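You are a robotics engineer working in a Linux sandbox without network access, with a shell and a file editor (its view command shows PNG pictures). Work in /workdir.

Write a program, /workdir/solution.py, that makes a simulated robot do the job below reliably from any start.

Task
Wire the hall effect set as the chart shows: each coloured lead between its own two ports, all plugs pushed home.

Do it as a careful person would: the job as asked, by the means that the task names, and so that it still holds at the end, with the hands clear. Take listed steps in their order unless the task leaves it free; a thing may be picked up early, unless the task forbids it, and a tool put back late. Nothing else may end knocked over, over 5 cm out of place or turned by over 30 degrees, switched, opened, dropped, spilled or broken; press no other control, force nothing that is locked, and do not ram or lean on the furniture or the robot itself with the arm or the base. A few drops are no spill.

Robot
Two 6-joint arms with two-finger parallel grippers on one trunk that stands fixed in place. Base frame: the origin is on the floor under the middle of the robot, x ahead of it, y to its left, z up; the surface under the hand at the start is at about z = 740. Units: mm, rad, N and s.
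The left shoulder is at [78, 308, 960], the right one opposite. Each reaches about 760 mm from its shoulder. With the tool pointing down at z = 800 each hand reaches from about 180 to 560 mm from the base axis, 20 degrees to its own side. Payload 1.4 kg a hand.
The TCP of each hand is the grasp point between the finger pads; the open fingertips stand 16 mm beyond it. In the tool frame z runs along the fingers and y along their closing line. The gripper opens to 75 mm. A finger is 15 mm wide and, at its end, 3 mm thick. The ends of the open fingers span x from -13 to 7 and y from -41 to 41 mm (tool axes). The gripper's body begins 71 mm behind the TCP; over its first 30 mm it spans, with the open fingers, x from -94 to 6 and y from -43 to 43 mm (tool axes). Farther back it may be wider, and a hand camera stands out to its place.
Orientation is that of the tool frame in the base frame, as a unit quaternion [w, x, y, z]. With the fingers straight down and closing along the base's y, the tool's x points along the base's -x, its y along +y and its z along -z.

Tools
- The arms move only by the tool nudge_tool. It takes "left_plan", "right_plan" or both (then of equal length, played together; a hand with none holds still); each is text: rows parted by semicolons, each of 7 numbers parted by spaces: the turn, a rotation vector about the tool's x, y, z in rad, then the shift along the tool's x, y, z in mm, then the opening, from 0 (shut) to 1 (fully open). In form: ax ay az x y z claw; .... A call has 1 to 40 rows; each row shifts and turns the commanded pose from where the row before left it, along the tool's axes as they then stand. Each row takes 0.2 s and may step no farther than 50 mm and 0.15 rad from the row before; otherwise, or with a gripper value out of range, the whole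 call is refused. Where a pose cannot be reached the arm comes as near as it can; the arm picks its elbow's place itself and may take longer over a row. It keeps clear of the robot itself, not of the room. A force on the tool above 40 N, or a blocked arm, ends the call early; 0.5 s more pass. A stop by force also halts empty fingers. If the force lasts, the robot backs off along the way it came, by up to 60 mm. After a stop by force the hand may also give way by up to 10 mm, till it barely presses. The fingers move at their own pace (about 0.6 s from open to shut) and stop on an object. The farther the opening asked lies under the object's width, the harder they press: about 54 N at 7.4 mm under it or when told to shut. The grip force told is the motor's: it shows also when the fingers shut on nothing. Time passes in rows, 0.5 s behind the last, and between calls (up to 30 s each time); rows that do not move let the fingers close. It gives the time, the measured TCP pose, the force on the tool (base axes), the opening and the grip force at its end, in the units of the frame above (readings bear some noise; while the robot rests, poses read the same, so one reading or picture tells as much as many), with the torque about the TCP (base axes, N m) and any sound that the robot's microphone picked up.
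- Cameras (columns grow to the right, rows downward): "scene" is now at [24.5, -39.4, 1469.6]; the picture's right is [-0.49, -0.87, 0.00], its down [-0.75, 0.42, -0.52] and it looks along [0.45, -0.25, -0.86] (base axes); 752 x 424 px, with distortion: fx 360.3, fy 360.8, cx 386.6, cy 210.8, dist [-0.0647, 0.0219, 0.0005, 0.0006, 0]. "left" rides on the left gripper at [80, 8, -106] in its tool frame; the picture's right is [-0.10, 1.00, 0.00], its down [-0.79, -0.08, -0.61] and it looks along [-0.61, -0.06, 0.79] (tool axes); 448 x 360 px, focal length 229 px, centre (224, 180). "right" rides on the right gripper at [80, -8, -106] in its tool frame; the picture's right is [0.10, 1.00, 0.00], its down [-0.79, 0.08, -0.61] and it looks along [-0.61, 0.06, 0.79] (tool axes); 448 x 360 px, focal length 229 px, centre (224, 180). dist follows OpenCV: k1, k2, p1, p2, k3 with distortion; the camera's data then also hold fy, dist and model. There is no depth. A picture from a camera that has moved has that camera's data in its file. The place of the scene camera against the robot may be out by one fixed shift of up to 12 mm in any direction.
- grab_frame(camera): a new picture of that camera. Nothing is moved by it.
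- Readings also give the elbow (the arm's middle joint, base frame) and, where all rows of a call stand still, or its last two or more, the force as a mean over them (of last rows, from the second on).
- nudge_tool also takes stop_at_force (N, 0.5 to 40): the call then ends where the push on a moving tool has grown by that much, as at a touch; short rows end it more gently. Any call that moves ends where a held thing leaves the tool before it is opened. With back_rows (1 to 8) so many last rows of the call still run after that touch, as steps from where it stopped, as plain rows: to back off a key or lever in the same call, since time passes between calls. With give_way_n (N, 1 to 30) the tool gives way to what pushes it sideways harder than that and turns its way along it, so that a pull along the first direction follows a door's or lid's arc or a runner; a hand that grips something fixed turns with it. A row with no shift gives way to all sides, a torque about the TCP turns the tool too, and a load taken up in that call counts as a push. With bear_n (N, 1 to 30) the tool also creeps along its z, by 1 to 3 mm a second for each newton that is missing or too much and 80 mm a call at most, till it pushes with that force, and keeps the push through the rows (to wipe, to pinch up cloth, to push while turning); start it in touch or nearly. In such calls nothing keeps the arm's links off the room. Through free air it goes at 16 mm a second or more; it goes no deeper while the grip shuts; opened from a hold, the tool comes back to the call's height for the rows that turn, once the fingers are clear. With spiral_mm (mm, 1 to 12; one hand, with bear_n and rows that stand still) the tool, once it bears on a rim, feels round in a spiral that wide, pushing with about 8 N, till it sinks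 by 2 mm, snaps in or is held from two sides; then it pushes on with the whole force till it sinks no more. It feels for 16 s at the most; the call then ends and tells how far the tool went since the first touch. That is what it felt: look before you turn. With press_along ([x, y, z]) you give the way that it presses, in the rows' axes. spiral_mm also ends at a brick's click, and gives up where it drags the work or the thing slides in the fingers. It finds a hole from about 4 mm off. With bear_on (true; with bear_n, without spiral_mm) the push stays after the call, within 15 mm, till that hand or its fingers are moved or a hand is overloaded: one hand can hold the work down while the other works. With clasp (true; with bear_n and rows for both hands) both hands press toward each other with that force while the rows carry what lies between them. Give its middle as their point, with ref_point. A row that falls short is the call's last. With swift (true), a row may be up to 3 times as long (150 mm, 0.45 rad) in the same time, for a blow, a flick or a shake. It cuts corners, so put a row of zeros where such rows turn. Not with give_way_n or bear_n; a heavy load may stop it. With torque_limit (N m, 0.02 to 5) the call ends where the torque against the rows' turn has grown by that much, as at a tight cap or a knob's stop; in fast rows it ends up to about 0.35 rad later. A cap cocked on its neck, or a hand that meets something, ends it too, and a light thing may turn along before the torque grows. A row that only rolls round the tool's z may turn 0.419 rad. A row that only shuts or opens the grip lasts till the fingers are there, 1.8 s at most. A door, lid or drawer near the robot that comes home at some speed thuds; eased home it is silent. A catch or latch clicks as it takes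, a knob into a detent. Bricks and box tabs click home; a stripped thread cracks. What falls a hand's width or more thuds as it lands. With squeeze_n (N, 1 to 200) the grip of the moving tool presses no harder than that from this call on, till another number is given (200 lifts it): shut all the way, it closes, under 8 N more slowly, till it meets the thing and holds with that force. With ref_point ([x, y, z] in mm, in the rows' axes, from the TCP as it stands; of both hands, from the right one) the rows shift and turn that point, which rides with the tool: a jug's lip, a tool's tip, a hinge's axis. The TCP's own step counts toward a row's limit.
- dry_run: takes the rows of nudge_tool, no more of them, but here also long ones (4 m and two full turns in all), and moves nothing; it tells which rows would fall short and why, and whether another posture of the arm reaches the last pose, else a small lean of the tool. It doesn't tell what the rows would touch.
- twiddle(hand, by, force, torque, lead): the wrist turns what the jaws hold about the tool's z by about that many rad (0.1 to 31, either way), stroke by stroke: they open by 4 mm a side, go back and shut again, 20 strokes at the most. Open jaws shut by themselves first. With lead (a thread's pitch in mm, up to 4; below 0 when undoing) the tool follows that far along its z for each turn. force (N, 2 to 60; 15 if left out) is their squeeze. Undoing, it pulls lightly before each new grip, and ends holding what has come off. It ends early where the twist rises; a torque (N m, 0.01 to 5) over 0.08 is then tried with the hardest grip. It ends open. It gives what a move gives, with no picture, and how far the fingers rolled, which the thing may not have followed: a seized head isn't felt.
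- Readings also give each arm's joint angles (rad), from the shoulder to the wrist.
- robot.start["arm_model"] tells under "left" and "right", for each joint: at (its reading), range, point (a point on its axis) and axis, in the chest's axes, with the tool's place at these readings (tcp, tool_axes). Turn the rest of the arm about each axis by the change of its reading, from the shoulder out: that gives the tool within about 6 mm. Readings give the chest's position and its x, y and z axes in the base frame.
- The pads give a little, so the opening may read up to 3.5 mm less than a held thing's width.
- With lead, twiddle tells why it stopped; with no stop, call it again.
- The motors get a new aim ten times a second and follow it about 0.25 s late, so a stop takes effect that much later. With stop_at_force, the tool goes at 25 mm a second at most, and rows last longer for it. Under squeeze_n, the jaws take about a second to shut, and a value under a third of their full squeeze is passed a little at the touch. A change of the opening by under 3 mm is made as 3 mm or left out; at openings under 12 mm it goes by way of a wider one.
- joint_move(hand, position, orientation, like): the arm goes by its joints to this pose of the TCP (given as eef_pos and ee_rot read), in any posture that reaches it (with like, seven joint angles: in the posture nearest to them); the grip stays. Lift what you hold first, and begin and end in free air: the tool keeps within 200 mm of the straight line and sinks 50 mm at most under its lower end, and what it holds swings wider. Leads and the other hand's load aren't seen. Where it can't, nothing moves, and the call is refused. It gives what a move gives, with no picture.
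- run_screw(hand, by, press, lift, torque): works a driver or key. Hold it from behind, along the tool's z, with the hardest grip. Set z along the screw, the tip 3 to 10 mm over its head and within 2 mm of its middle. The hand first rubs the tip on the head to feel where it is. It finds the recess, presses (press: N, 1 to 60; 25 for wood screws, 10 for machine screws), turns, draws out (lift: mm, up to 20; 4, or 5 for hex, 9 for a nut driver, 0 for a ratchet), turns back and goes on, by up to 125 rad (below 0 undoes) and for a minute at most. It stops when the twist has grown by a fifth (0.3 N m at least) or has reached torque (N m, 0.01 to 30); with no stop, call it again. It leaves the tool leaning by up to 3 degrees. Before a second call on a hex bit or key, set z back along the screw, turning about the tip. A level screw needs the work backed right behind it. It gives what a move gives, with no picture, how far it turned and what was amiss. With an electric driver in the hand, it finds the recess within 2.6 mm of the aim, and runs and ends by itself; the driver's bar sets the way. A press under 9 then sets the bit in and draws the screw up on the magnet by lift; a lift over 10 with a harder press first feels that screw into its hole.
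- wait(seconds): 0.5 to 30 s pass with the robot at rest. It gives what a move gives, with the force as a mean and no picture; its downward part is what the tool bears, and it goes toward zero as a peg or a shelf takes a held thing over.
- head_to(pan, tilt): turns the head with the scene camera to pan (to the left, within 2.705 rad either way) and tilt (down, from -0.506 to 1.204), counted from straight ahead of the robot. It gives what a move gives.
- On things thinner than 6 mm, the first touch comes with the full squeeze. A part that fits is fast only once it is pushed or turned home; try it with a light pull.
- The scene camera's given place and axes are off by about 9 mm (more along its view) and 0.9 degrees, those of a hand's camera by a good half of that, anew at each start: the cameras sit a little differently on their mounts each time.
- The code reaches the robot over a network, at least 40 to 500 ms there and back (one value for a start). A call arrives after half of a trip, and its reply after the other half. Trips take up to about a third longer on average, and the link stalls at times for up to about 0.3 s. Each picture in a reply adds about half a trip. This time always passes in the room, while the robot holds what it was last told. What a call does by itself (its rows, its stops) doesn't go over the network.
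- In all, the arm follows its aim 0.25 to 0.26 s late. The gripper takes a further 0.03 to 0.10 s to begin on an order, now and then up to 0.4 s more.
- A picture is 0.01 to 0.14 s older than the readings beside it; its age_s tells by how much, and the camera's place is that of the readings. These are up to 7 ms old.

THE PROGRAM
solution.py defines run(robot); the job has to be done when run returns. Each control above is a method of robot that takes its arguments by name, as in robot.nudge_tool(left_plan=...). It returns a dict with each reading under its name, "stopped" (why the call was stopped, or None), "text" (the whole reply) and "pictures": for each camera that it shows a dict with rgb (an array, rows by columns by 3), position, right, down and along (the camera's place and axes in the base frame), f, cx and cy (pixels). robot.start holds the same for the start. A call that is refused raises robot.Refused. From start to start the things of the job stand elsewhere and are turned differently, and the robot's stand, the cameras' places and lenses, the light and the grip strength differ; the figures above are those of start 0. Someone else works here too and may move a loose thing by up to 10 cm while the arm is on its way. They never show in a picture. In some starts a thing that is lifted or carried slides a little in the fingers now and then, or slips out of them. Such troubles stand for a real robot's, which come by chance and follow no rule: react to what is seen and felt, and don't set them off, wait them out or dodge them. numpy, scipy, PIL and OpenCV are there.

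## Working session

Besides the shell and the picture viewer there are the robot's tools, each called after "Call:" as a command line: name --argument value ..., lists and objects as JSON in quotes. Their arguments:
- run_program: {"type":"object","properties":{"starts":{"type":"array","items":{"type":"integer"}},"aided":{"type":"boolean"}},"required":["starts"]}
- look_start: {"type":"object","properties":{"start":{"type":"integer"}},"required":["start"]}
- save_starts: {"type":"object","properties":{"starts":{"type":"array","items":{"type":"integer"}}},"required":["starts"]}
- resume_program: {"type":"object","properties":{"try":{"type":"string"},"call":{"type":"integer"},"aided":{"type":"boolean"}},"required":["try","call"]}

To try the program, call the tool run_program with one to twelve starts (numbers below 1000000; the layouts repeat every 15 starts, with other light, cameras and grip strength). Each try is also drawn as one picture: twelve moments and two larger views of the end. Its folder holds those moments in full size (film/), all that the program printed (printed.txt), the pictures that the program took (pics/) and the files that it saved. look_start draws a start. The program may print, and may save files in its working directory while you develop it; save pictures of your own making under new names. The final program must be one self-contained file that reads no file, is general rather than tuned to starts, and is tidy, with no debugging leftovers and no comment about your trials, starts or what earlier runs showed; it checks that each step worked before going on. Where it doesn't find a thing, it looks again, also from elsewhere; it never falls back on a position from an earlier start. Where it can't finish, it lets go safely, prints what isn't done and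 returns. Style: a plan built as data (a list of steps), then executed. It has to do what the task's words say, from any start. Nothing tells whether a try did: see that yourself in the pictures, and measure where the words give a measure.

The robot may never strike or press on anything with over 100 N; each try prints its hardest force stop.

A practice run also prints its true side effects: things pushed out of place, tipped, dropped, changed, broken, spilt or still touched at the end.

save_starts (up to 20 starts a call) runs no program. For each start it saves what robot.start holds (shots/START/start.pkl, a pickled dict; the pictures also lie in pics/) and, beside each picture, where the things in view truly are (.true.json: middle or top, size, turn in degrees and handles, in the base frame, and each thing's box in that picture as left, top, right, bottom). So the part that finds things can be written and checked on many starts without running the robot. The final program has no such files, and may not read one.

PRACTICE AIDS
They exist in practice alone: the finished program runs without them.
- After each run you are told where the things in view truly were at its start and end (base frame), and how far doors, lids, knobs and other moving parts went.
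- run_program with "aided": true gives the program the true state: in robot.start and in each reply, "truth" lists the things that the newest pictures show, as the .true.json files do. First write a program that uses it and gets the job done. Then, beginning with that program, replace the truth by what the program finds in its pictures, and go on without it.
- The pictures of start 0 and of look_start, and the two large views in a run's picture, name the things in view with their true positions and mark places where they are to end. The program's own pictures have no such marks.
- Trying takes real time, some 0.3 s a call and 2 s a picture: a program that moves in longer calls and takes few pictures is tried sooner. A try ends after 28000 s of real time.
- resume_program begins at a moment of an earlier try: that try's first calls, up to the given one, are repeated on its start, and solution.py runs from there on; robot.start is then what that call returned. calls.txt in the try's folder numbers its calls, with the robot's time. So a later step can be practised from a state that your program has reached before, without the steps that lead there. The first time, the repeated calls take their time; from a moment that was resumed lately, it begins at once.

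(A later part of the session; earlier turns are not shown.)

```bash
cd /workdir && grep -v '^ *$' runs/030_start65/printed.txt | cut -c1-170 | sed -n 18,62p; grep -v '^ *$' runs/030_start72/printed.txt | cut -c1-170 | sed -n 24,50p
```

```text
[228 #154] pick right white plug at -119, 134, turned -6 tilt 0.5 back False cost 1.1
[242 #161] lift_out [ -87.83 -260.71  465.  ]
[256 #165] insert 8
    try PROBE #167 fit 0.35 pitch -3 pin [3.2 1.  3.3] sock 3 roll 0.0 touch [ 0.8  0.7 -1.2] ([523.0, -222.0, 771.0], -103.0, 146) 3:10.8(-9) 11:18.9(1) IN
    180 stopped in row 8 (right hand): the force on the tool passed its limit at 40 N (the readings are from
    home 14:23.4(4) 17:23.8(4) 20:24.4(5) 22:25.3(6) 24:24.9(5) UNSEATED
    pull -3:8.9(-13) OUT ([531.0, -222.0, 775.0], -103.0, 172)
    try PROBE #187 fit 0.33 pitch -2 pin [2.  0.4 4.7] sock 3 roll 0.0 touch [ 1.3 -0.3  0.8] ([525.0, -223.0, 773.0], -103.0, 174) 3:11.0(-7) 11:23.9(6) IN
    200 stopped in row 7 (right hand): the force on the tool passed its limit at 40 N (the readings are from
    home 14:23.6(5) 17:23.7(5) 20:24.3(6) 22:24.5(6) 24:24.3(6) UNSEATED
    pull -3:2.6(-18) OUT ([524.0, -228.0, 774.0], -102.0, 172)
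    look #207 fit 0.35 pitch -1 pin [2.2 0.4 5.4] sock 3 ([497.0, -222.0, 773.0], -102.0, 177) 9.7
[329 #207] set_down right white plug at -143, -105, turned 0 tilt 0.5 back False cost 1.5
white lead: the plug did not go into port PROBE as it was held
[341 #216] pick right white plug at -85, -214, turned -23 tilt 0.5 back False cost 0.9
[354 #223] insert 11
    try FIELD #226 fit 0.46 pitch -1 pin [ 0.7  0.8 -0.8] sock 2 roll 0.0 touch [-0.2 -0.4 -1.3] ([527.0, -401.0, 773.0], 89.0, 90) 3:2.8(-12) 11:7.8(-6) IN
    home 14:14.8!(0) 17:13.9!(0)
[377 #240] pick right white plug at -174, -212, turned -163 tilt 0.5 back True cost 2.4
white lead: the white plug at -174, -212, turned -163 is not there
[387 #246] pick right white cord at -163, -279, turned 1 tilt 0.25 back False cost 7.5 lead 60 plug [-109. -279.]
    held risk 0.6 width 1.4
[400 #253] draw_out right white cord at -198, -150, turned 0 tilt 0.25 back False cost 7.5 lead 60 plug [-144. -150.]
    astray #254 right now [ 21. -46.  -4.]
white lead: the hand is held back by 51 mm
[406 #256] set_down right white cord at -163, -276, turned 18 tilt 0.25 back False cost 7.8 lead 60 plug [-111. -260.]
[417 #265] pick right white plug at -88, -238, turned 167 tilt 0.5 back True cost 2.2
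[431 #272] set_down right white plug at -159, -360, turned 57 tilt 0.5 back True cost 2.2
[446 #281] pick right white plug at -161, -357, turned 57 tilt 0.5 back False cost 1.5
[460 #288] insert 8
    try PROBE #291 fit 0.54 pitch -2 pin [ 0.7  0.4 -1.3] sock 3 roll 0.0 touch [ 0.1  0.7 -3. ] ([526.0, -222.0, 773.0], 90.0, 91) 3:4.3(-12) 11:8.8(-7) IN
    home 14:16.4!(0) 17:15.5!(0)
[484 #305] pick right green plug at -131, -313, turned 10 tilt 0.5 back False cost 1.0
[497 #312] lift_out [-145.76  265.58  465.  ]
[511 #316] insert 3
    try SHIELD #318 fit 0.62 pitch -0 pin [ 0.1 -0.1  0.1] sock 2 roll 0.0 touch [ 2.5 -0.   1.1]  3:3.6 11:8.9 IN
    home 14:10.6 17:14.6! 20:15.0!
[539 #333] pick left green plug at -216, 287, turned 67 tilt 0.5 back False cost 1.6
[551 #340] insert 0
    try GUARD #343 fit 0.52 pitch 2 pin [-1.7 -0.6 -0.5] sock 0 roll 0.0 touch [ 2.3 -0.8  0.2]  3:1.5 11:1.3 miss
    try GUARD #350 fit 0.56 pitch 2 pin [-2.3 -1.1 -0.1] sock 0 roll 0.0 touch [1.6 0.2 0.5]  3:0.8 11:0.5 miss
    try GUARD #357 fit 0.54 pitch 3 pin [-1.6 -0.4 -0.2] sock 0 roll 0.0 touch [ 2.3 -0.5 -1.2]  3:2.6 11:2.4 miss
    try GUARD #364 fit 0.53 pitch -0 pin [-0.  -0.1 -0. ] sock 0 roll 0.0 touch [ 2.7  0.9 -1.5]  3:3.5 11:8.8 IN
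    373 stopped in row 15 (left hand): the force on the tool passed its limit at 40 N (the readings are from
    377 stopped in row 7 (left hand): the force on the tool passed its limit at 40 N (the readings are from 
[264 #170] pick right blue plug at -155, 2, turned 31 tilt 0.5 back False cost 1.5
[278 #177] insert 10
    try LO #180 fit 0.47 pitch -0 pin [ 0.3  0.2 -1.4] sock 2 roll 0.0 touch [ 1.3  2.  -1.5] ([526.0, -254.0, 774.0], -91.0, 90) 3:3.5(-14) 11:10.8(-6) IN
    home 14:17.4!(0) 17:17.3!(0)
[303 #194] pick left red plug at -135, 248, turned 18 tilt 0.5 back False cost 0.9
[318 #201] lift_out [-122.55  153.07  465.  ]
    astray #203 left now [ 2. -1. -4.]
[330 #206] insert 1
    try OUT+ #208 fit 0.55 pitch -0 pin [-0.1 -0.1 -0.1] sock 3 roll 0.0 touch [ 0.5 -0.3  0.2] ([528.0, 234.0, 775.0], -90.0, 89) 3:1.7(-13) 11:3.4(-11) 13W:9.7(-5) IN
    home 14:9.9(-5) 17:9.6(-4) 20:10.2(-4) 22:10.2(-4) 24:9.9(-4) UNSEATED
    pull -3:11.2(-5) STAYS ([538.0, 235.0, 777.0], -91.0, 89)
red lead: the plug stands in port OUT+ short of home
[373 #229] reseat 1
    home 14:9.7(-5) 17:9.9(-4) 20:10.5(-4) 22:10.4(-4) 24:10.0(-4) UNSEATED
    pull -7:-46.1(-13) OUT ([483.0, 238.0, 754.0], -93.0, 77)
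[410 #246] insert 1
    try OUT+ #249 fit 0.53 pitch -1 pin [-0.4 -0.1 -1.3] sock 3 roll 0.0 touch [ 0.2 -1.3 -1.5] ([527.0, 233.0, 773.0], -90.0, 89) 3:-0.3(-16) 11:-0.9(-16) miss
    try OUT+ #256 fit 0.52 pitch -1 pin [-0.4 -0.1 -1.1] sock 3 roll 0.0 touch [1.6 0.6 1. ] ([529.0, 235.0, 776.0], -90.0, 89) 3:3.1(-12) 11:4.6(-10) 13W:9.7(-5) IN
    home 14:9.9(-4) 17:10.4(-4) 20:10.7(-4) 22:14.2!(0) 22:15.3!(0)
[462 #277] pick left red plug at -217, 162, turned -67 tilt 0.5 back False cost 1.1
[476 #284] insert 4
    astray #288 left now [-3.  3.  1.]
    try 1 #287 fit 0.59 pitch 0 pin [ 0.1 -0.8  0.4] sock 2 roll 0.0 touch [0.6 0.3 3.4] ([527.0, 58.0, 778.0], -89.0, 89) 3:0.3(-16) 11:0.2(-16) miss
    try 1 #296 fit 0.59 pitch 0 pin [-0.7 -0.8  0.5] sock 1 roll 0.0 touch [-0.3  1.  -1.4] ([527.0, 58.0, 774.0], -89.0, 89) 3:-1.0(-16) 11:-0.8(-16) miss
    try 1 #303 fit 0.59 pitch 0 pin [-0.7 -0.8  0.5] sock 2 roll 0.0 touch [ 0.2  0.9 -1.1] ([527.0, 58.0, 774.0], -90.0, 89) 3:-0.3(-16) 11:-0.5(-16) miss
    try 1 #310 fit 0.59 pitch 0 pin [-0.  -0.7  0.2] sock 1 roll 0.0 touch [ 0.6 -0.5 -0.3] ([527.0, 56.0, 775.0], -89.0, 89) 3:4.3(-12) 11:10.6(-5) IN
    home 14:15.7!(0) 17:16.1!(0)
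```

```bash
cd /workdir && cp -r src keep/src_030 && awk 'length > 124 {print FILENAME":"FNR": "length}' src/*.py | wc -l && awk 'length > 124 {print FILENAME":"FNR":"$0}' src/*.py; which black ruff flake8 pyflakes pycodestyle 2>/dev/null; grep -B8 -A6 "heard: thud" runs/030_start68/printed.txt | cut -c1-150
```

```text
62
src/b_view.py:61:    values = cv2.remap(image, block, None, cv2.INTER_LINEAR, borderMode=cv2.BORDER_CONSTANT, borderValue=[float(outside)] * 4)
src/c_bench.py:30:    return np.vstack([points for points, _ in patches]), np.concatenate([[light] * len(points) for points, light in patches])
src/c_bench.py:42:        points = probes @ yaw_rotations(tries[:, 2]).transpose(0, 2, 1) + np.c_[tries[:, :2], [TABLE_HEIGHT] * len(tries)][:, None]
src/c_bench.py:114:FINGER_END = np.array([[6, 0, 16], [6, 2.4, 16], [-5, 0, 16], [-5, 2.4, 16], [-29, 0, -12], [-29, 6, -12], [6, 0, -12], [6, 7, -12.0]])
src/c_bench.py:115:FINGER_ROOT = np.array([[-29, 0, -12], [-29, 6, -12], [6, 0, -12], [6, 7, -12], [7, 24, -53], [6, 25, -64], [6, 0, -64], [-66, 0, -64.0]])
src/d_plugs.py:60:    sheet = sample(view.rgb, view.project(plane_grid(np.array([220.0, 330, 380]), -LEFT, -UP, np.arange(0, 660, 2.0), np.arange(0, 310, 2.0))))
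src/d_plugs.py:164:        return f"{self.colour} {self.name} at {self.position[0]:.0f}, {self.position[1]:.0f}, turned {math.degrees(self.yaw):.0f}"
src/d_plugs.py:182:        near = [plug for plug in find_plugs(view, share, self.colour, table_area(x - 45, x + 45, y - 45, y + 45), 4, self.yaw)
src/d_plugs.py:210:        return Cord(self.colour, middles[best], self.yaw + turns[best], scores[best], self.lead) if scores[best] > 0.5 else None
src/d_plugs.py:234:    """Plugs of one colour that lie in an area (a grid of points 1 mm apart), the best fit first; the cord tells which end is which."""
src/d_plugs.py:249:            plugs += [plug, fit_lying_plug(view, share, colour, plug.position, plug.yaw + math.pi + np.linspace(-0.2, 0.2, 3), 10.0)]
src/d_plugs.py:252:        if all(abs(along) > 30 or abs(aside) > 8 for along, aside, _ in (apply(inverse(k.frame), plug.position) for k in kept)):
src/d_plugs.py:263:    """How much of other things lies at a grid of points around a plug or cord (given in its frame); its shadow does not count."""
src/d_plugs.py:274:# The edges of a held plug: place along it, radius, degrees to both sides of its top, weight, and whether they are on its outline.
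src/d_plugs.py:290:    along, radius, angle, weight, outline = np.array([(x, r, math.radians(way * a), w / len(angles), on) for x, r, angles, w, on in HELD_EDGES
src/d_plugs.py:293:    beyond = np.vstack([grid([SLEEVE_END], [-3, 0, 3], [8, 10.5])[:6 * (colour != "black")], grid([-28], [-4, 4], [0]), grid([-32], [-4, 4], [0])])
src/d_plugs.py:301:        inside, outside, clear = (view.project(apply(held, (tries[:, :3] @ ways)[:, None] + points @ rotations.transpose(0, 2, 1)))
src/d_plugs.py:304:        steps = np.where((outline == 0) | ((along > 14) & (colour not in HUES)), edges, sample(like, inside) - sample(like, outside))
src/d_plugs.py:305:        fits = (0.55 * steps / (np.abs(steps) + 0.4) + 0.45 * edges / (edges + 0.4)) @ weight / weight.sum() - 0.04 * sample(share, clear).sum(axis=1)
src/d_plugs.py:312:# The edges of a plug seen from its side: points along and aside of its middle, how far they rise toward the camera, the way out, weight.
src/d_plugs.py:327:        step = np.linalg.norm(((inside - outside) / (inside + outside + 40).mean(axis=-1, keepdims=True)).mean(axis=2), axis=-1)
src/d_plugs.py:348:                and (max(plug.position[0] + 20, apply(plug.frame, AHEAD * PIN_TIP)[0] - 3) < 0 or abs(plug.position[1]) > ROW_END)
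src/d_plugs.py:373:        """How much each colour stands out right in front of a port; black and white do not show against the boxes, and get a guess."""
src/e_arm.py:15:                     [0.002, 0.0015, 0.0015, 0.003, 0.003, 0.003], [4, 4, 4, 0.007, 0.007, 0.007], [22, 18, 3, 0.001, 0.001, 0.018]]
src/e_arm.py:82:        return (joints - errors[OFFSET] - errors[LOCAL] + errors[GAIN] * self.middle + errors[PLAY] * taken_up) / (1 + errors[GAIN])
src/e_arm.py:106:        """Takes in a measurement, given as its misfit in standard deviations, unless it is too far from all that is known."""
src/e_arm.py:108:        fit = least_squares(lambda z: np.r_[z, misfit(self.errors + root @ z)], np.zeros(len(root)), method="lm", max_nfev=400)
src/e_arm.py:127:        self.middle = self.chain.solve(pose([430, self.outward * 170, 800], hand_rotation(0, 0.5)), [0.3, 0.4, 1.9, 0.4, 1.6, 0])
src/e_arm.py:128:        self.parked = self.chain.solve(pose([230, self.outward * 480, 980], hand_rotation(self.outward * 0.6, 0)), self.middle)
src/e_arm.py:193:            amiss = self.reply["stopped"] or next((line for line in self.reply["text"].splitlines() if "out of reach" in line), None)
src/e_arm.py:231:        """Follows a path of joint angles. Where it comes to rest, it goes again if it is astray, or else learns the joints' lags anew."""
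src/e_arm.py:281:        readings = [self.calibration.reading(joints, 0) for joints in path[1::-(-len(path) // 30)]] + [self.calibration.reading(path[-1], 0)]
src/e_arm.py:312:        self.calibration.learn(lambda errors: apply(self.calibration.tool(errors, q, taken_up), FINGER_TIP * [1, 0, 1])[2:] / 1.2, 3.0)
src/e_arm.py:329:                calibration.learn(lambda errors: (view.moved(calibration.mount(errors)).project(points) - list(tips.values())).ravel() / 0.7)
src/e_arm.py:338:        enough = len(ports) >= (1 if doubt < 0.06 else 2 if doubt < 0.12 else 4) and (doubt < 0.12 or len(set(ON_STAGE[ports])) == 2)
src/e_arm.py:339:        if not (enough and calibration.learn(lambda errors: (view.moved(camera(errors)).project(PORTS[ports]) - pixels).ravel() / 0.6)):
src/f_plan.py:74:            sides = [min((10 * np.max(around * under * (way * asides > radius) * np.clip((gap + 2 - way * asides) / slop + 1, 0, 1))
src/f_plan.py:75:                          + 6 * math.exp((radius - gap) / 1.7) + 0.02 * gap, gap) for gap in radius + np.array([2.5, 3.5, 5, 7]))
src/f_plan.py:105:    """Where on the box's front to put the pin next, from weighted guesses at the hole's place and the places that were missed."""
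src/g_job.py:7:PIN_WAYS = (((-26, 25), (-12, 25), (-7, 0)),           # depth and height of a pin that goes over any cord in front of its port,
src/g_job.py:108:        return sum(other.colour == piece.colour and np.linalg.norm(other.position - piece.position) < 20 for other in self.mishaps)
src/g_job.py:111:        """Surveys the table, also from elsewhere while no plug of a colour is seen; gives the pieces by which its lead can be taken."""
src/g_job.py:149:        options = grid(np.arange(max(365 - distance, MAT_FRONT + 70), -104, 15.0), np.arange(-360, 361, 15.0), [0, -0.45, 0.45, -1, 1])
src/g_job.py:152:        costs = (sum(self.seen.crowding(colour, points + ahead * along) * weight for along, weight in ((-22, 10), (-6, 22), (12, 10)))
src/g_job.py:156:                 + sum(0.6 * (np.linalg.norm(points - place.position, axis=1) < 35) for place in self.laid if place.colour == colour))
src/g_job.py:161:            if allowed(place) and any(Grip(arm, Plug(colour, points[k] - LEFT * arm.outward * 30 + AHEAD * 10, place.yaw), tilt)
src/g_job.py:184:        """Actions that lift a lead clear by a held plug, lay the other where it can be taken, and deliver or set down the first."""
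src/g_job.py:189:            ends = [(down.piece.position, (self.set_down, down)) for down in itertools.islice(self.settings_down(grip, port), 0, 30, 6)]
src/g_job.py:224:                    if any(uncrossed(a.piece.position, b.piece.position, p, q) and uncrossed(PORTS[p], b.piece.position, p, q) for b, q in choices)]
src/g_job.py:236:                actions = len(ports) == 2 and not grip.piece.lead and self.plan_lift(grip, ports) or self.plan_shift(grip, ports)
src/g_job.py:239:        raise Trouble(f"no hand can take the {colour} lead" if grips else f"no part of the {colour} lead is seen within reach")
src/g_job.py:312:        """Lifts the held cord until its plug hangs free, and lets it down so that the plug comes to lie ahead of the hand."""
src/g_job.py:314:        hanging = [shifted(arm.tool, UP * (cord.lead + 15)), shifted(grip.tool(cord.lead + 35), heading(cord.yaw) * (cord.trail + 10))]
src/g_job.py:333:        """Brings the held plug's pin to a port, feels for the hole and pushes the plug home; lays it down anew if that fails."""
src/g_job.py:411:        suspects = [(abs(PORTS[other, 1] - PORTS[port, 1]) / 200 - signs[colour] + 0.6 * self.unplugged.count(colour), other)
src/g_job.py:412:                    for colour in COLOURS if port not in self.chart[colour] for other in self.filled.intersection(self.chart[colour])]
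src/g_job.py:419:        """Unplugs a lead whose other end cannot be got into its port, and lifts it clear so that it untwists and is laid anew."""
src/g_job.py:449:        """Looks at the sockets and at how the plug now sits in the fingers; false if that is unclear or they have lost its sleeve."""
src/g_job.py:462:        leans = [(0, 0), *(wiggle * heading(angle)[:2] for angle in np.arange(9) * math.pi / 4), (0, 0)] if wiggle else [(0, 0)]
src/g_job.py:465:            self.arm.press([aimed(self.held, port, roll, depth + 3 * way, shift, (pitch - SAG * force, yaw)) for pitch, yaw in leans],
src/g_job.py:472:        """Whether the pin, which has met something at that depth, gives way to a push, as it does in the hole and not on the box's front."""
src/g_job.py:521:        if self.is_holding() and all(np.linalg.norm(self.pin_in(port) - AHEAD * 12) > 16 for port in self.standing | self.filled):
[488 #283] pick left green plug at -186, -69, turned -69 tilt 0.5 back False cost 0.8
[504 #290] insert 0
    try GUARD #293 fit 0.59 pitch -0 pin [-0.3 -0.2 -0.8] sock 0 roll 0.0 touch [ 3.1 -0.4  0. ]  3:5.5 11:10.4 IN
    home 14:16.0! 17:15.3!
[530 #307] pick left white plug at -92, 138, turned -34 tilt 0.6 back False cost 1.3
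white lead: the white plug at -88, 136, turned -35 lies too close to another cord
[543 #313] pick right white plug at -128, 82, turned -25 tilt 0.5 back False cost 1.8
[558 #320] lift_out [ -82.83 -288.11  465.  ]
    322 heard: thud
    322 stopped in row 23 (right hand): the held thing left the tool; the commanded pose is now the measured
white lead: right arm: stopped in row 23 (right hand): the held thing left the tool; the commanded pose is now the measured one
[571 #328] pick right white plug at -137, 176, turned 30 tilt 0.5 back False cost 0.8
    astray #331 right now [ 1. -0.  3.]
[590 #337] lift_out [ -82.63 -288.17  465.  ]
[601 #340] insert 8
```

```bash
cd /workdir; wc -l src/*.py; cat b.sh; cat src/h_run.py; cat src/g_job.py
```

```text
   95 src/a_geometry.py
   92 src/b_view.py
  152 src/c_bench.py
  382 src/d_plugs.py
  341 src/e_arm.py
  152 src/f_plan.py
  589 src/g_job.py
   25 src/h_run.py
 1828 total
#!/bin/bash
cd /workdir; cat src/*.py dev/harness.py dev/$1.py > solution.py; python3 -m py_compile solution.py && echo built


def perform(job, step, *arguments):
    """Carries out a step of the plan, a second time if it fails; gives whether it worked."""
    for _ in range(2):
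        try:
            step(*arguments)
            return True
        except (Trouble, job.robot.Refused) as trouble:
            print(f"{step.__name__}: {trouble}")
            with contextlib.suppress(Trouble, job.robot.Refused):
                job.recover()
    return False


def run(robot):
    job = Job(robot)
    preparing = [(job.find_set,), *((job.calibrate, arm) for arm in job.arms), (job.choose_order,)]
    wiring = [(job.wire, rank) for rank in range(len(COLOURS))]
    checking = [(job.inspect, ports) for ports in TRIOS]
    for step in preparing + (wiring + checking) * PASSES:
        if not perform(job, *step) and step in preparing:
            break
    perform(job, job.park)
    job.report()


# ---------------------------------------------------------------- the job

HEAD_TILT = 0.92
CARRY_HEIGHT = 85.0           # of the tool over the table
PIN_WAYS = (((-26, 25), (-12, 25), (-7, 0)),           # depth and height of a pin that goes over any cord in front of its port,
            ((-26, -17), (-9, -17), (-7, 0)))          # and of one that goes under it
SEATING_FORCES, PULLING_FORCES = (14, 17, 20, 22, 24), (7, 9, 12, 15, 18, 21)
WIGGLE, WIDE_WIGGLE = (0.028, 0.028), (0.1, 0.03)      # rad, up and down and to the sides
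GIVE = 0.33                   # mm by which the readings run ahead of the pin for each newton
SAG = 0.0009                  # rad by which the pin dips for each newton
SAFE_RISK = 4.5
DOUBTFUL_GAP, OPEN_GAP = 1.0, 2.4                      # mm by which a plug is seen to stand out beyond its neighbours
TRIES_FOR_PORT, TRIES_FOR_LEAD, TRIES_IN_ALL, PASSES = 7, 14, 80, 4
PATIENCE = 6                  # setbacks with the second end of a lead after which the first is unplugged again
TRIOS = [range(first, first + 3) for first in range(0, len(PORTS), 3)]       # ports that are inspected together


class Job:
    """The steps of the wiring, and what is known between them."""

    def __init__(self, robot):
        self.robot = robot
        self.arms = [Arm(robot, side) for side in ("left", "right")]
        self.arms[0].other, self.arms[1].other = self.arms[::-1]
        self.bench = self.chart = self.head = self.seen = None
        self.grip = self.held = None      # the grip at work, and the pose in the tool frame of what it holds
        self.pan, self.order, self.tries = 0.0, list(COLOURS), 0
        self.filled = set()               # ports whose plug has snapped in
        self.standing = set()             # ports in which a plug may stand short of home
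        self.jams, self.unplugged = [], []  # the ports in which a plug has jammed, and the leads taken out of their way
        self.setbacks = dict.fromkeys(COLOURS, 0)
        self.inspected = set()            # ports that were looked at since a lead was last handled
        self.freed = set()                # leads that were lifted clear of the others
        self.mishaps, self.laid = [], []  # the pieces at which a grip has failed, and the places where plugs were laid

    @property
    def arm(self):
        return self.grip.arm

    def open_ports(self, colour=None):
        return [port for port in (self.chart[colour] if colour else range(len(PORTS))) if port not in self.filled]

    def colour_of(self, port):
        return next(colour for colour in COLOURS if port in self.chart[colour])

    def anchors(self, colour):
        """Where a lead's cord leaves those of its plugs that are home."""
        return [PORTS[port] + AHEAD * (BOOT_END - SLEEVE_END) for port in self.chart[colour] if port in self.filled]

    # looking at the bench

    def park(self):
        """Takes the empty hands up and out of the scene camera's view."""
        for arm in self.arms:
            if np.abs(arm.joints - arm.parked).max() > 0.25:
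                low = self.bench is not None and arm.tool[2, 3] < 130
                up = [shifted(arm.tool, UP * (130 - arm.tool[2, 3]) - AHEAD * 20)] if low else []
                arm.move(*(up if arm.route(up) is not None else []), arm.parked, speed=235, rest=0)

    def scene_views(self):
        """Pictures of the bench in its frame: first the usual one, then with the head turned elsewhere."""
        self.park()
        for pan, tilt in ((0, 0), (0.3, 0.05), (-0.3, 0.05), (0, -0.15), (0, 0.2)):
            wanted = [self.pan + pan, HEAD_TILT + tilt]
            if self.head != wanted:
                self.robot.head_to(pan=wanted[0], tilt=wanted[1])
                self.head = wanted
            view = View(self.robot.grab_frame(camera="scene")["pictures"]["scene"])
            bench, fit = find_bench(view, self.bench)
            if fit > (0.8 if self.bench is None else 0.6):
                yield view.moved(inverse(bench) @ view.frame), bench

    def find_set(self):
        for view, bench in self.scene_views():
            self.chart = read_chart(view)
            if self.chart:
                self.bench, self.pan = bench, math.atan2(bench[1, 3], bench[0, 3])
                for arm in self.arms:
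                    arm.calibration.bench = bench
                return
        raise Trouble("the three boxes and their chart are not seen clearly")

    def calibrate(self, arm):
        """Looks at the sockets from poses like those of the work, until the arm knows where it is."""
        self.park()
        arm.calibration.errors[BENCH] = arm.other.calibration.errors[BENCH]
        out, good, way_in = arm.outward, 0, UP * 60
        for number in range(12):
            back, inner = max(-170, 365 - arm.bench[0, 3]), out * 20 - arm.bench[1, 3]
            x, y, z, yaw, tilt, roll, opening = [
                (back, out * 156, 110, 0, 0.8, 0, 75), (back + 30, inner + out * 40, 80, -out * 0.3, 0.7, 0, 75),
                (back, inner, 65, out * 0.5, 0.45, 0, 24), (-80, inner + out * 20, 65, 0, 0.5, out * 0.4, 12),
                (-80, out * 270, 65, 0, 0.55, 0, 24), (back, out * 300, 65, -out * 0.6, 0.45, 0, 24)][number % 6]
            tool = pose([x, y, z], turn([-roll, 0, 0]) @ hand_rotation(yaw, tilt))
            if number >= 6 and good >= 4:
                return
            if (good or z > 70) and arm.can_move(shifted(tool, way_in), tool):
                arm.opening = opening
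                arm.move(shifted(tool, way_in), tool)
                arm.look(self.open_ports())
                good, way_in = good + (len(arm.sockets) >= 3), UP * 0
        if good < 3:
            raise Trouble(f"the {arm.side} hand's camera does not find the sockets")

    def failures(self, piece):
        return sum(other.colour == piece.colour and np.linalg.norm(other.position - piece.position) < 20 for other in self.mishaps)

    def survey(self, colour):
        """Surveys the table, also from elsewhere while no plug of a colour is seen; gives the pieces by which its lead can be taken."""
        plugs, surveys = [], []
        for view, _ in self.scene_views():
            surveys.append(Survey(view))
            plugs = sorted(surveys[-1].plugs(colour), key=lambda plug: 0.12 * self.failures(plug) - plug.score)
            if plugs:
                break
        if not surveys:
            raise Trouble("the three boxes are not seen")
        self.seen, plugs = surveys[-1 if plugs else 0], plugs[:len(self.open_ports(colour))]
        return plugs + self.seen.cords(colour, plugs, self.anchors(colour))

    # choosing

    def grips(self, pieces):
        """All ways to take one of the pieces, the best first."""
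        found = []
        for piece, arm, backward in itertools.product(pieces, self.arms, (False, True)):
            for tilt in CORD_TILTS if piece.lead else PLUG_TILTS:
                grip = Grip(arm, piece, tilt, backward)
                if grip.is_possible(self.filled):
                    grip.risk = copy.copy(grip).avoid(self.seen.view, self.seen.shares, 3.0) + 5 * self.failures(piece)
                    grip.cost += grip.risk + 8 * max(0.7 - piece.score, 0)
                    found.append(grip)
        return sorted(found, key=lambda grip: grip.cost)

    def deliveries(self, grips, ports):
        """Pairs of a grip and a port that its arm can take the plug to, the best first."""
        found = []
        for grip, port in itertools.product(grips, ports):
            reach = None if grip.backward or grip.piece.lead else roll_for(grip.arm, grip.held(), port)
            if reach:
                found.append((grip.cost + reach[1] + np.linalg.norm(PORTS[port] - grip.piece.position) / 150, grip, port))
        return [(grip, port) for _, grip, port in sorted(found, key=lambda option: option[0])]

    def places(self, colour, port, allowed):
        """Free places, the best first, from which an arm could take a plug to a port."""
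        distance = np.mean([arm.bench[0, 3] for arm in self.arms])
        options = grid(np.arange(max(365 - distance, MAT_FRONT + 70), -104, 15.0), np.arange(-360, 361, 15.0), [0, -0.45, 0.45, -1, 1])
        points = np.c_[options[:, :2], [SLEEVE_RADIUS] * len(options)]
        ahead, partner = yaw_rotations(options[:, 2])[:, :, 0], sum(self.chart[colour]) - port
        costs = (sum(self.seen.crowding(colour, points + ahead * along) * weight for along, weight in ((-22, 10), (-6, 22), (12, 10)))
                 + np.linalg.norm(points - PORTS[port], axis=1) / 200 + np.abs(options[:, 2])
                 + 2 * ~uncrossed(points.T, PORTS[partner], port, partner)
                 + np.maximum(395 - distance - options[:, 0], 0) / 40 + np.maximum(options[:, 0] + 135, 0) / 30
                 + sum(0.6 * (np.linalg.norm(points - place.position, axis=1) < 35) for place in self.laid if place.colour == colour))
        takers = [(arm, tilt) for arm in self.arms for tilt in (0.5, 0.6)
                  if roll_for(arm, Grip(arm, Plug(colour, points[0], 0), tilt).held(), port)]
        for k in np.argsort(costs)[:len(costs) // 2]:
            place = Plug(colour, points[k], options[k, 2])
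            if allowed(place) and any(Grip(arm, Plug(colour, points[k] - LEFT * arm.outward * 30 + AHEAD * 10, place.yaw), tilt)
                                      .is_possible(self.filled) for arm, tilt in takers):
                yield place

    def settings_down(self, grip, port):
        """The grip as it would stand with its plug laid at one free place or another, the best first.

        A cord that is held too near its plugged end for any of them is taken toward them as far as it goes.
        """
        piece, anchors = grip.piece, self.anchors(grip.piece.colour)

        def at(place):
            laid = piece.laid(place)
            return grip.moved_to(laid.at(tethered(laid.position, laid, anchors)))

        def allowed(place, short):
            down = at(place)
            return (np.linalg.norm((down.piece.plug().position - place.position)[:2]) < short
                    and np.linalg.norm(down.piece.position - piece.position) > 25 and down.is_possible(self.filled))
        for short in (15, 300) if piece.lead else (1,):
            yield from map(at, self.places(piece.colour, port, lambda place: allowed(place, short)))

    def plan_lift(self, grip, ports):
        """Actions that lift a lead clear by a held plug, lay the other where it can be taken, and deliver or set down the first."""
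        colour, arm = grip.piece.colour, grip.arm
        port = next((port for _, port in self.deliveries([grip], ports)), None)
        if port is None:
            port, other = sorted(ports, key=lambda p: -arm.outward * PORTS[p, 1])
            ends = [(down.piece.position, (self.set_down, down)) for down in itertools.islice(self.settings_down(grip, port), 0, 30, 6)]
        else:
            other = next(p for p in ports if p != port)
            ends = [(PORTS[port], (self.insert, port))]
        for end, last in ends:
            def allowed(place):
                offset = apply(inverse(place.frame), end)
                return (abs(offset[1]) > 70 and np.linalg.norm(offset) < 280 and abs(place.yaw) < 0.5
                        and all(arm.solve(tool) is not None for tool in laying_path(grip, place, end)))
            for tail in itertools.islice(self.places(colour, other, allowed), 0, 40, 4):
                path = laying_path(grip, tail, end)
                if arm.can_move(*path):
                    return [(self.lift_out, path), last]
        return []

    def plan_shift(self, grip, ports):
        """Actions that bring a plug, once it or its cord is held, to where it can be taken to its port."""
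        port = min(ports, key=lambda port: np.linalg.norm(PORTS[port] - grip.piece.position))
        for down in itertools.islice(self.settings_down(grip, port), 0, 16, 4):
            if grip.arm.can_move(down.tool(120), down.tool()):
                return [(self.draw_out if grip.piece.lead else self.set_down, down)]
        return []

    def next_actions(self, colour):
        """What to do next for a lead, as a list of actions with their arguments."""
        ports = self.open_ports(colour)
        for port in self.standing.intersection(ports):
            return [(self.reseat, port)]
        if len(ports) == 1 and self.setbacks[colour] >= PATIENCE:
            return [(self.start_over, sum(self.chart[colour]) - ports[0])]
        grips = self.grips(self.survey(colour))
        direct = self.deliveries(grips, ports)
        choices = [(grip, port) for grip, port in direct if grip.risk < SAFE_RISK]
        if len(ports) == 2:
            both = [(a, p) for a, p in choices
                    if any(uncrossed(a.piece.position, b.piece.position, p, q) and uncrossed(PORTS[p], b.piece.position, p, q) for b, q in choices)]
            far = any(np.linalg.norm(PORTS[port] - grip.piece.position) > 260 for grip, port in both[:1])
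            tangled = far or self.seen.touches(colour, filter(self.anchors, COLOURS))
            choices = (both or choices) if colour in self.freed else ([] if tangled else both)
        for grip, port in choices[:6]:
            if grip.arm.can_move(grip.tool(120), grip.tool()):
                return [(self.pick, grip), (self.insert, port)]
        served = dict(reversed(direct))
        for grip in sorted(grips, key=lambda grip: grip.cost - 1.5 * (grip in served))[:16]:
            if grip.arm.can_move(grip.tool(120), grip.tool()):
                if len(ports) == 1 and grip in served:
                    return [(self.pick, grip), (self.insert, served[grip])]
                actions = len(ports) == 2 and not grip.piece.lead and self.plan_lift(grip, ports) or self.plan_shift(grip, ports)
< truncated lines 274-330 >
...ds.

        A plug also goes backward and dips its pin, so that a cord which lies on the pin slides off.
        """
        tool, options = self.arm.tool, ((25, 0.45), (25, 0), (0, 0))
        for back, dip in options[2 if self.grip.piece.lead else self.grip.backward:] if tool[2, 3] < CARRY_HEIGHT else []:
            up = tool @ self.held @ pose(-AHEAD * back, turn(LEFT * dip)) @ inverse(self.held)
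            up[2, 3] = CARRY_HEIGHT
            if hand_is_clear(up, 11, []) and self.arm.can_move(up):
                return [up]
        return []

    def lift_out(self, path):
        """Lifts the held lead until it hangs free, then lays it down along a path."""
        self.bring(*self.rising(), *raising_path(self.arm, self.arm.tool), path[0], speed=170, rest=4)
        self.arm.move(*path[1:], speed=150, rest=0)
        self.freed.add(self.grip.piece.colour)

    def draw_out(self, grip):
        """Lifts the held cord until its plug hangs free, and lets it down so that the plug comes to lie ahead of the hand."""
        arm, cord = self.arm, grip.piece
        hanging = [shifted(arm.tool, UP * (cord.lead + 15)), shifted(grip.tool(cord.lead + 35), heading(cord.yaw) * (cord.trail + 10))]
        hanging = [pose(tethered(tool[:3, 3], cord, self.anchors(cord.colour)), tool[:3, :3]) for tool in hanging]
        hanging = [tool for tool in hanging if arm.solve(tool) is not None and hand_is_clear(tool, 0, self.filled)]
        self.bring(*(hanging or [grip.tool(CARRY_HEIGHT)]), speed=150, rest=3)
        self.bring(grip.tool(10), speed=110)
        self.release(grip)

    def set_down(self, grip):
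        """Lays what the hand holds on the table."""
        self.bring(*self.rising(), grip.tool(CARRY_HEIGHT - 15), grip.tool(14), speed=170)
        self.touch_table(grip)
        self.release(grip)

    def release(self, grip):
        self.arm.grip(grip.opening)
        self.arm.move(grip.tool(35), speed=120, rest=0)
        self.laid.append(grip.piece.plug())

    def insert(self, port):
        """Brings the held plug's pin to a port, feels for the hole and pushes the plug home; lays it down anew if that fails."""
        arm, taken, misses, bias = self.arm, self.held, [], np.zeros(2)
        reach = roll_for(arm, taken, port)
        if reach:
            self.approach(port, reach[0])
        for number in range(TRIES_FOR_PORT):
            reach = reach and self.look_at_plug(taken, 0.41 * (number > 1)) and roll_for(arm, self.held, port)
            if not reach:
                break
            roll, as_taken = reach[0], (arm.tool[:3, :3] @ (apply(self.held, PIN) - apply(taken, PIN)))[1:]
            shift = likeliest_shift([(0.0, 1.0), (as_taken, 0.4 / (1 + np.sum(as_taken ** 2) / 16))],
                                    [self.pin_in(port, tool)[1:] for tool in misses])
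            way = PIN_WAYS[self.jams.count(port) % len(PIN_WAYS)]
            self.bring(*(aimed(self.held, port, roll, depth, shift + bias + [0, over]) for depth, over in way), speed=70)
            self.standing.add(port)
            arm.move(aimed(self.held, port, roll, 3, shift + bias), speed=45, rest=0)
            tool, off = arm.tool, shift - self.pin_in(port)[1:]
            bias += 0.7 * np.clip(off, -5, 5) * (np.abs(off) > 1.2)
            arm.sounds.clear()
            met = self.shove(port, roll, 3)
            if met < 11 and self.sinks_in(port, roll, met):
                if self.seat(port, roll, (3,)):
                    return
                self.approach(port, roll)
            else:
                misses.append(tool)
                taken = felt_at(self.held, arm.mount, met) if 2.5 < abs(met + 0.5) < 8 else taken
                arm.relax()
                self.bring(shifted(arm.tool, -AHEAD * 18), aimed(self.held, port, roll, -27), speed=90)
                self.standing.remove(port)
        self.lay_aside(port)
        raise Trouble(f"the plug did not go into port {PORT_NAMES[port]} as it was held")

    def regrip(self, port, gap):
        """Takes hold of the plug that stands in a port, gap mm short of home; gives the hand's roll."""
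        self.park()
        lying, options = Plug(self.colour_of(port), [-120, PORTS[port, 1], SLEEVE_RADIUS], 0), []
        for grip in (Grip(arm, lying, tilt) for arm in self.arms for tilt in (0.5, 0.6)):
            held = grip.held() @ pose(UP * 3)
            if reach := roll_for(grip.arm, held, port):
                options.append((grip.cost + reach[1], grip, held, reach[0]))
        if not options:
            raise Trouble(f"no hand reaches port {PORT_NAMES[port]}")
        _, self.grip, self.held, roll = min(options, key=lambda option: option[0])
        arm, around = self.arm, aimed(self.held, port, roll, PIN_DEPTH - gap)
        arm.opening = 23.0
        arm.move(shifted(around, [-30, 0, 90]), shifted(around, turn([roll, 0, 0]) @ [-8, 0, 32]))
        arm.move(around, speed=70)
        arm.grip(0)
        if arm.width < Plug.widths[0]:
            self.let_go(roll)
            if port not in self.gaps(TRIOS[port // 3]):
                self.standing.discard(port)
                self.filled.discard(port)
            raise Trouble(f"the fingers found no plug in port {PORT_NAMES[port]}")
        arm.sounds.clear()
        return roll

    def reseat(self, port):
        """Grips anew a plug that stands in a port short of home, and pushes it home.

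        One that jams is taken out and inserted the other way round the cord that it has pinched. If it jams again,
        it is laid down, and that cord's lead is unplugged to be wired later.
        """
        self.inspected = set()
        if self.seat(port, self.regrip(port, 5.0), PULLING_FORCES):
            return
        self.jams.append(port)
        if self.jams.count(port) % len(PIN_WAYS):
            self.insert(port)
        else:
            self.lay_aside(port)
            self.clear(port)

    def clear(self, port):
        """Unplugs the nearer end of the lead whose cord most likely lies across a port."""
        self.survey(self.colour_of(port))
        signs = self.seen.in_front_of(port)
        suspects = [(abs(PORTS[other, 1] - PORTS[port, 1]) / 200 - signs[colour] + 0.6 * self.unplugged.count(colour), other)
                    for colour in COLOURS if port not in self.chart[colour] for other in self.filled.intersection(self.chart[colour])]
        for _, other in sorted(suspects)[:1]:
            self.unplugged.append(self.colour_of(other))
            self.unplug(other)
            self.lay_aside(other)

    def start_over(self, port):
        """Unplugs a lead whose other end cannot be got into its port, and lifts it clear so that it untwists and is laid anew."""
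        colour = self.colour_of(port)
        self.setbacks[colour] = 0
        self.survey(colour)
        self.unplug(port)
        for action, argument in self.plan_lift(self.grip, self.chart[colour]) or [(self.lay_aside, port)]:
            action(argument)

    def unplug(self, port):
        self.inspected = set()
        roll = self.regrip(port, 1.5)
        self.filled.remove(port)
        self.standing.add(port)
        self.take_out(port, roll, PULLING_FORCES)

    def lay_aside(self, port):
        """Lays the held plug down where it can be taken to its port again."""
        self.set_down(next(self.settings_down(self.grip, port), self.grip))

    def press_again(self, port, gap):
        """Grips anew a plug that has snapped in, and pushes it the rest of the way."""
        roll = self.regrip(port, gap + 1.5)
        self.push_home(port, roll)
        self.let_go(roll)

    def approach(self, port, roll):
        before = aimed(self.held, port, roll, -27)
        self.bring(*self.rising(), shifted(before, [-18, 0, 45]), before, speed=190)

    def look_at_plug(self, taken, least_fit):
        """Looks at the sockets and at how the plug now sits in the fingers; false if that is unclear or they have lost its sleeve."""
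        view, hidden = self.arm.look(self.open_ports(), empty=False)
        ground = np.median(view.rgb[table_mask(view, hidden)], axis=0)
        seen, fit = fit_held_plug(view.moved(self.arm.mount), ground, self.grip.piece.colour, taken)
        self.held = seen if fit > 0.26 else taken
        return self.arm.width > Plug.widths[0] and max(fit, 0) >= least_fit

    def pin_in(self, port, tool=None):
        """Where the tip of the held plug's pin is, or was at another pose of the tool, from the mouth of a port."""
        return apply((self.arm.tool if tool is None else tool) @ self.held, PIN) - PORTS[port]

    def shove(self, port, roll, force, wiggle=None):
        """Pushes the held plug toward a port (below 0: pulls it), perhaps wiggling it; gives how deep its pin then is."""
        leans = [(0, 0), *(wiggle * heading(angle)[:2] for angle in np.arange(9) * math.pi / 4), (0, 0)] if wiggle else [(0, 0)]
        (depth, *shift), way = self.pin_in(port), np.sign(force)
        try:
            self.arm.press([aimed(self.held, port, roll, depth + 3 * way, shift, (pitch - SAG * force, yaw)) for pitch, yaw in leans],
                           AHEAD * way, abs(force), apply(self.held, PIN))
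        except Trouble:
            force = 3 * way
        return self.pin_in(port)[0] - GIVE * force

    def sinks_in(self, port, roll, met):
        """Whether the pin, which has met something at that depth, gives way to a push, as it does in the hole and not on the box's front."""
        depth = self.shove(port, roll, 11)
        if 0.4 < depth - met < 2.5 and depth < 8:
            depth = self.shove(port, roll, 13, WIDE_WIGGLE)
        return depth - met > 2.5 or depth > 8 or self.arm.has_heard("snap")

    def seat(self, port, roll, pulls):
        """Pushes a plug home and lets go of it (true) or, if it does not snap in, takes it out again (false)."""
        if not self.push_home(port, roll):
            self.take_out(port, roll, pulls)
            return False
        self.standing.remove(port)
        self.filled.add(port)
        self.let_go(roll)
        return True

    def take_out(self, port, roll, pulls):
        if not self.pull_out(port, roll, pulls):
            self.let_go(roll)
            raise Trouble(f"the plug stands in port {PORT_NAMES[port]} short of home")
        self.standing.remove(port)

    def push_home(self, port, roll):
        """Pushes harder and harder until the plug snaps in, and then once more; gives whether it did."""
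        for force in SEATING_FORCES:
            self.shove(port, roll, force, WIGGLE)
            if self.arm.has_heard("snap"):
                self.shove(port, roll, min(force + 3, 22))
                return True
        return False

    def pull_out(self, port, roll, forces):
        """Pulls harder and harder until the hand comes away; gives whether it did so with the plug."""
        self.arm.relax()
        start = self.pin_in(port)[0]
        for force in forces:
            if self.shove(port, roll, -force, WIGGLE) < start - 12:
                self.arm.relax()
                return self.is_holding()
        return False

    def let_go(self, roll):
        self.held = None
        self.arm.relax()
        self.arm.grip(23.0)
        self.arm.move(shifted(self.arm.tool, turn([roll, 0, 0]) @ [-14, 0, 32]), speed=100, rest=0)

    def recover(self):
        """Puts what a hand still holds back where it lay, unless it sticks in a port, and opens the fingers."""
        if self.is_holding() and all(np.linalg.norm(self.pin_in(port) - AHEAD * 12) > 16 for port in self.standing | self.filled):
            self.mishaps.append(self.grip.piece)
            with contextlib.suppress(Trouble):
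                self.set_down(self.grip)
        if self.grip and self.arm.opening == 0:
            self.arm.grip(22.0)

    # the steps of the plan

    def choose_order(self):
        """Orders the leads: those whose plugs lie nearest to the boxes, and would be covered by the others, come first."""
        for view, _ in itertools.islice(self.scene_views(), 1):
            survey = Survey(view)
            self.order.sort(key=lambda colour: -min([plug.position[0] for plug in survey.plugs(colour)[:2]], default=-500))

    def wire(self, rank):
        """Works on a lead until both its plugs are home."""
        colour = self.order[rank]
        for _ in range(TRIES_FOR_LEAD):
            if not self.open_ports(colour) or self.tries == TRIES_IN_ALL:
                return
            self.tries += 1
            try:
                for action, argument in self.next_actions(colour):
                    action(argument)
            except Trouble as trouble:
                print(f"{colour} lead: {trouble}")
                self.setbacks[colour] += len(self.open_ports(colour)) == 1
                self.recover()

    def gaps(self, ports):
        """How far the plugs in neighbouring ports stand out beyond the deepest of them, for those that are seen clearly."""
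        arm = self.arms[int(PORTS[ports[0], 1] < 0)]
        seen = {port: [] for port in ports if port in self.filled | self.standing}
        self.park()
        way_in = [-60, 0, 40]
        for beyond in (72, 52, 62, 90):
            tool = looking_along(arm, arm.outward * (np.abs(PORTS[ports, 1]).max() + beyond))
            if any(len(gaps) < 2 for gaps in seen.values()) and arm.can_move(shifted(tool, way_in), tool):
                arm.opening = 15.0
                arm.move(shifted(tool, way_in), tool)
                (view, _), way_in = arm.look([]), UP * 0
                outs = {port: out for port in seen if (out := standing_out(view, port)) is not None}
                deepest = [out for out in outs.values() if out < min(outs.values()) + 0.8]
                for port, out in outs.items():
                    seen[port].append(out - min(np.mean(deepest), 3.0))
        return {port: np.median(gaps) for port, gaps in seen.items() if gaps}

    def inspect(self, ports):
        """Looks whether the plugs in neighbouring ports are fully home, and pushes those in doubt once more."""
        if self.inspected.issuperset(ports):
            return
        gaps = self.gaps(ports)
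        doubtful = [port for port in ports if port in self.filled and gaps.get(port, math.inf) > DOUBTFUL_GAP]
        for port in doubtful:
            self.press_again(port, gaps.get(port, 2.0))
        for port, gap in (self.gaps(ports) if doubtful else gaps).items():
            if port in self.filled and gap > OPEN_GAP:
                print(f"The plug in port {PORT_NAMES[port]} stands {gap:.1f} mm short of home.")
                self.filled.remove(port)
                self.standing.add(port)
        self.inspected.update(ports)

    def report(self):
        if self.chart is None:
            print("Not done: no lead is wired.")
        for colour in COLOURS if self.chart else []:
            for port in self.open_ports(colour):
                print(f"Not done: the {colour} lead is not plugged into port {PORT_NAMES[port]}.")
```

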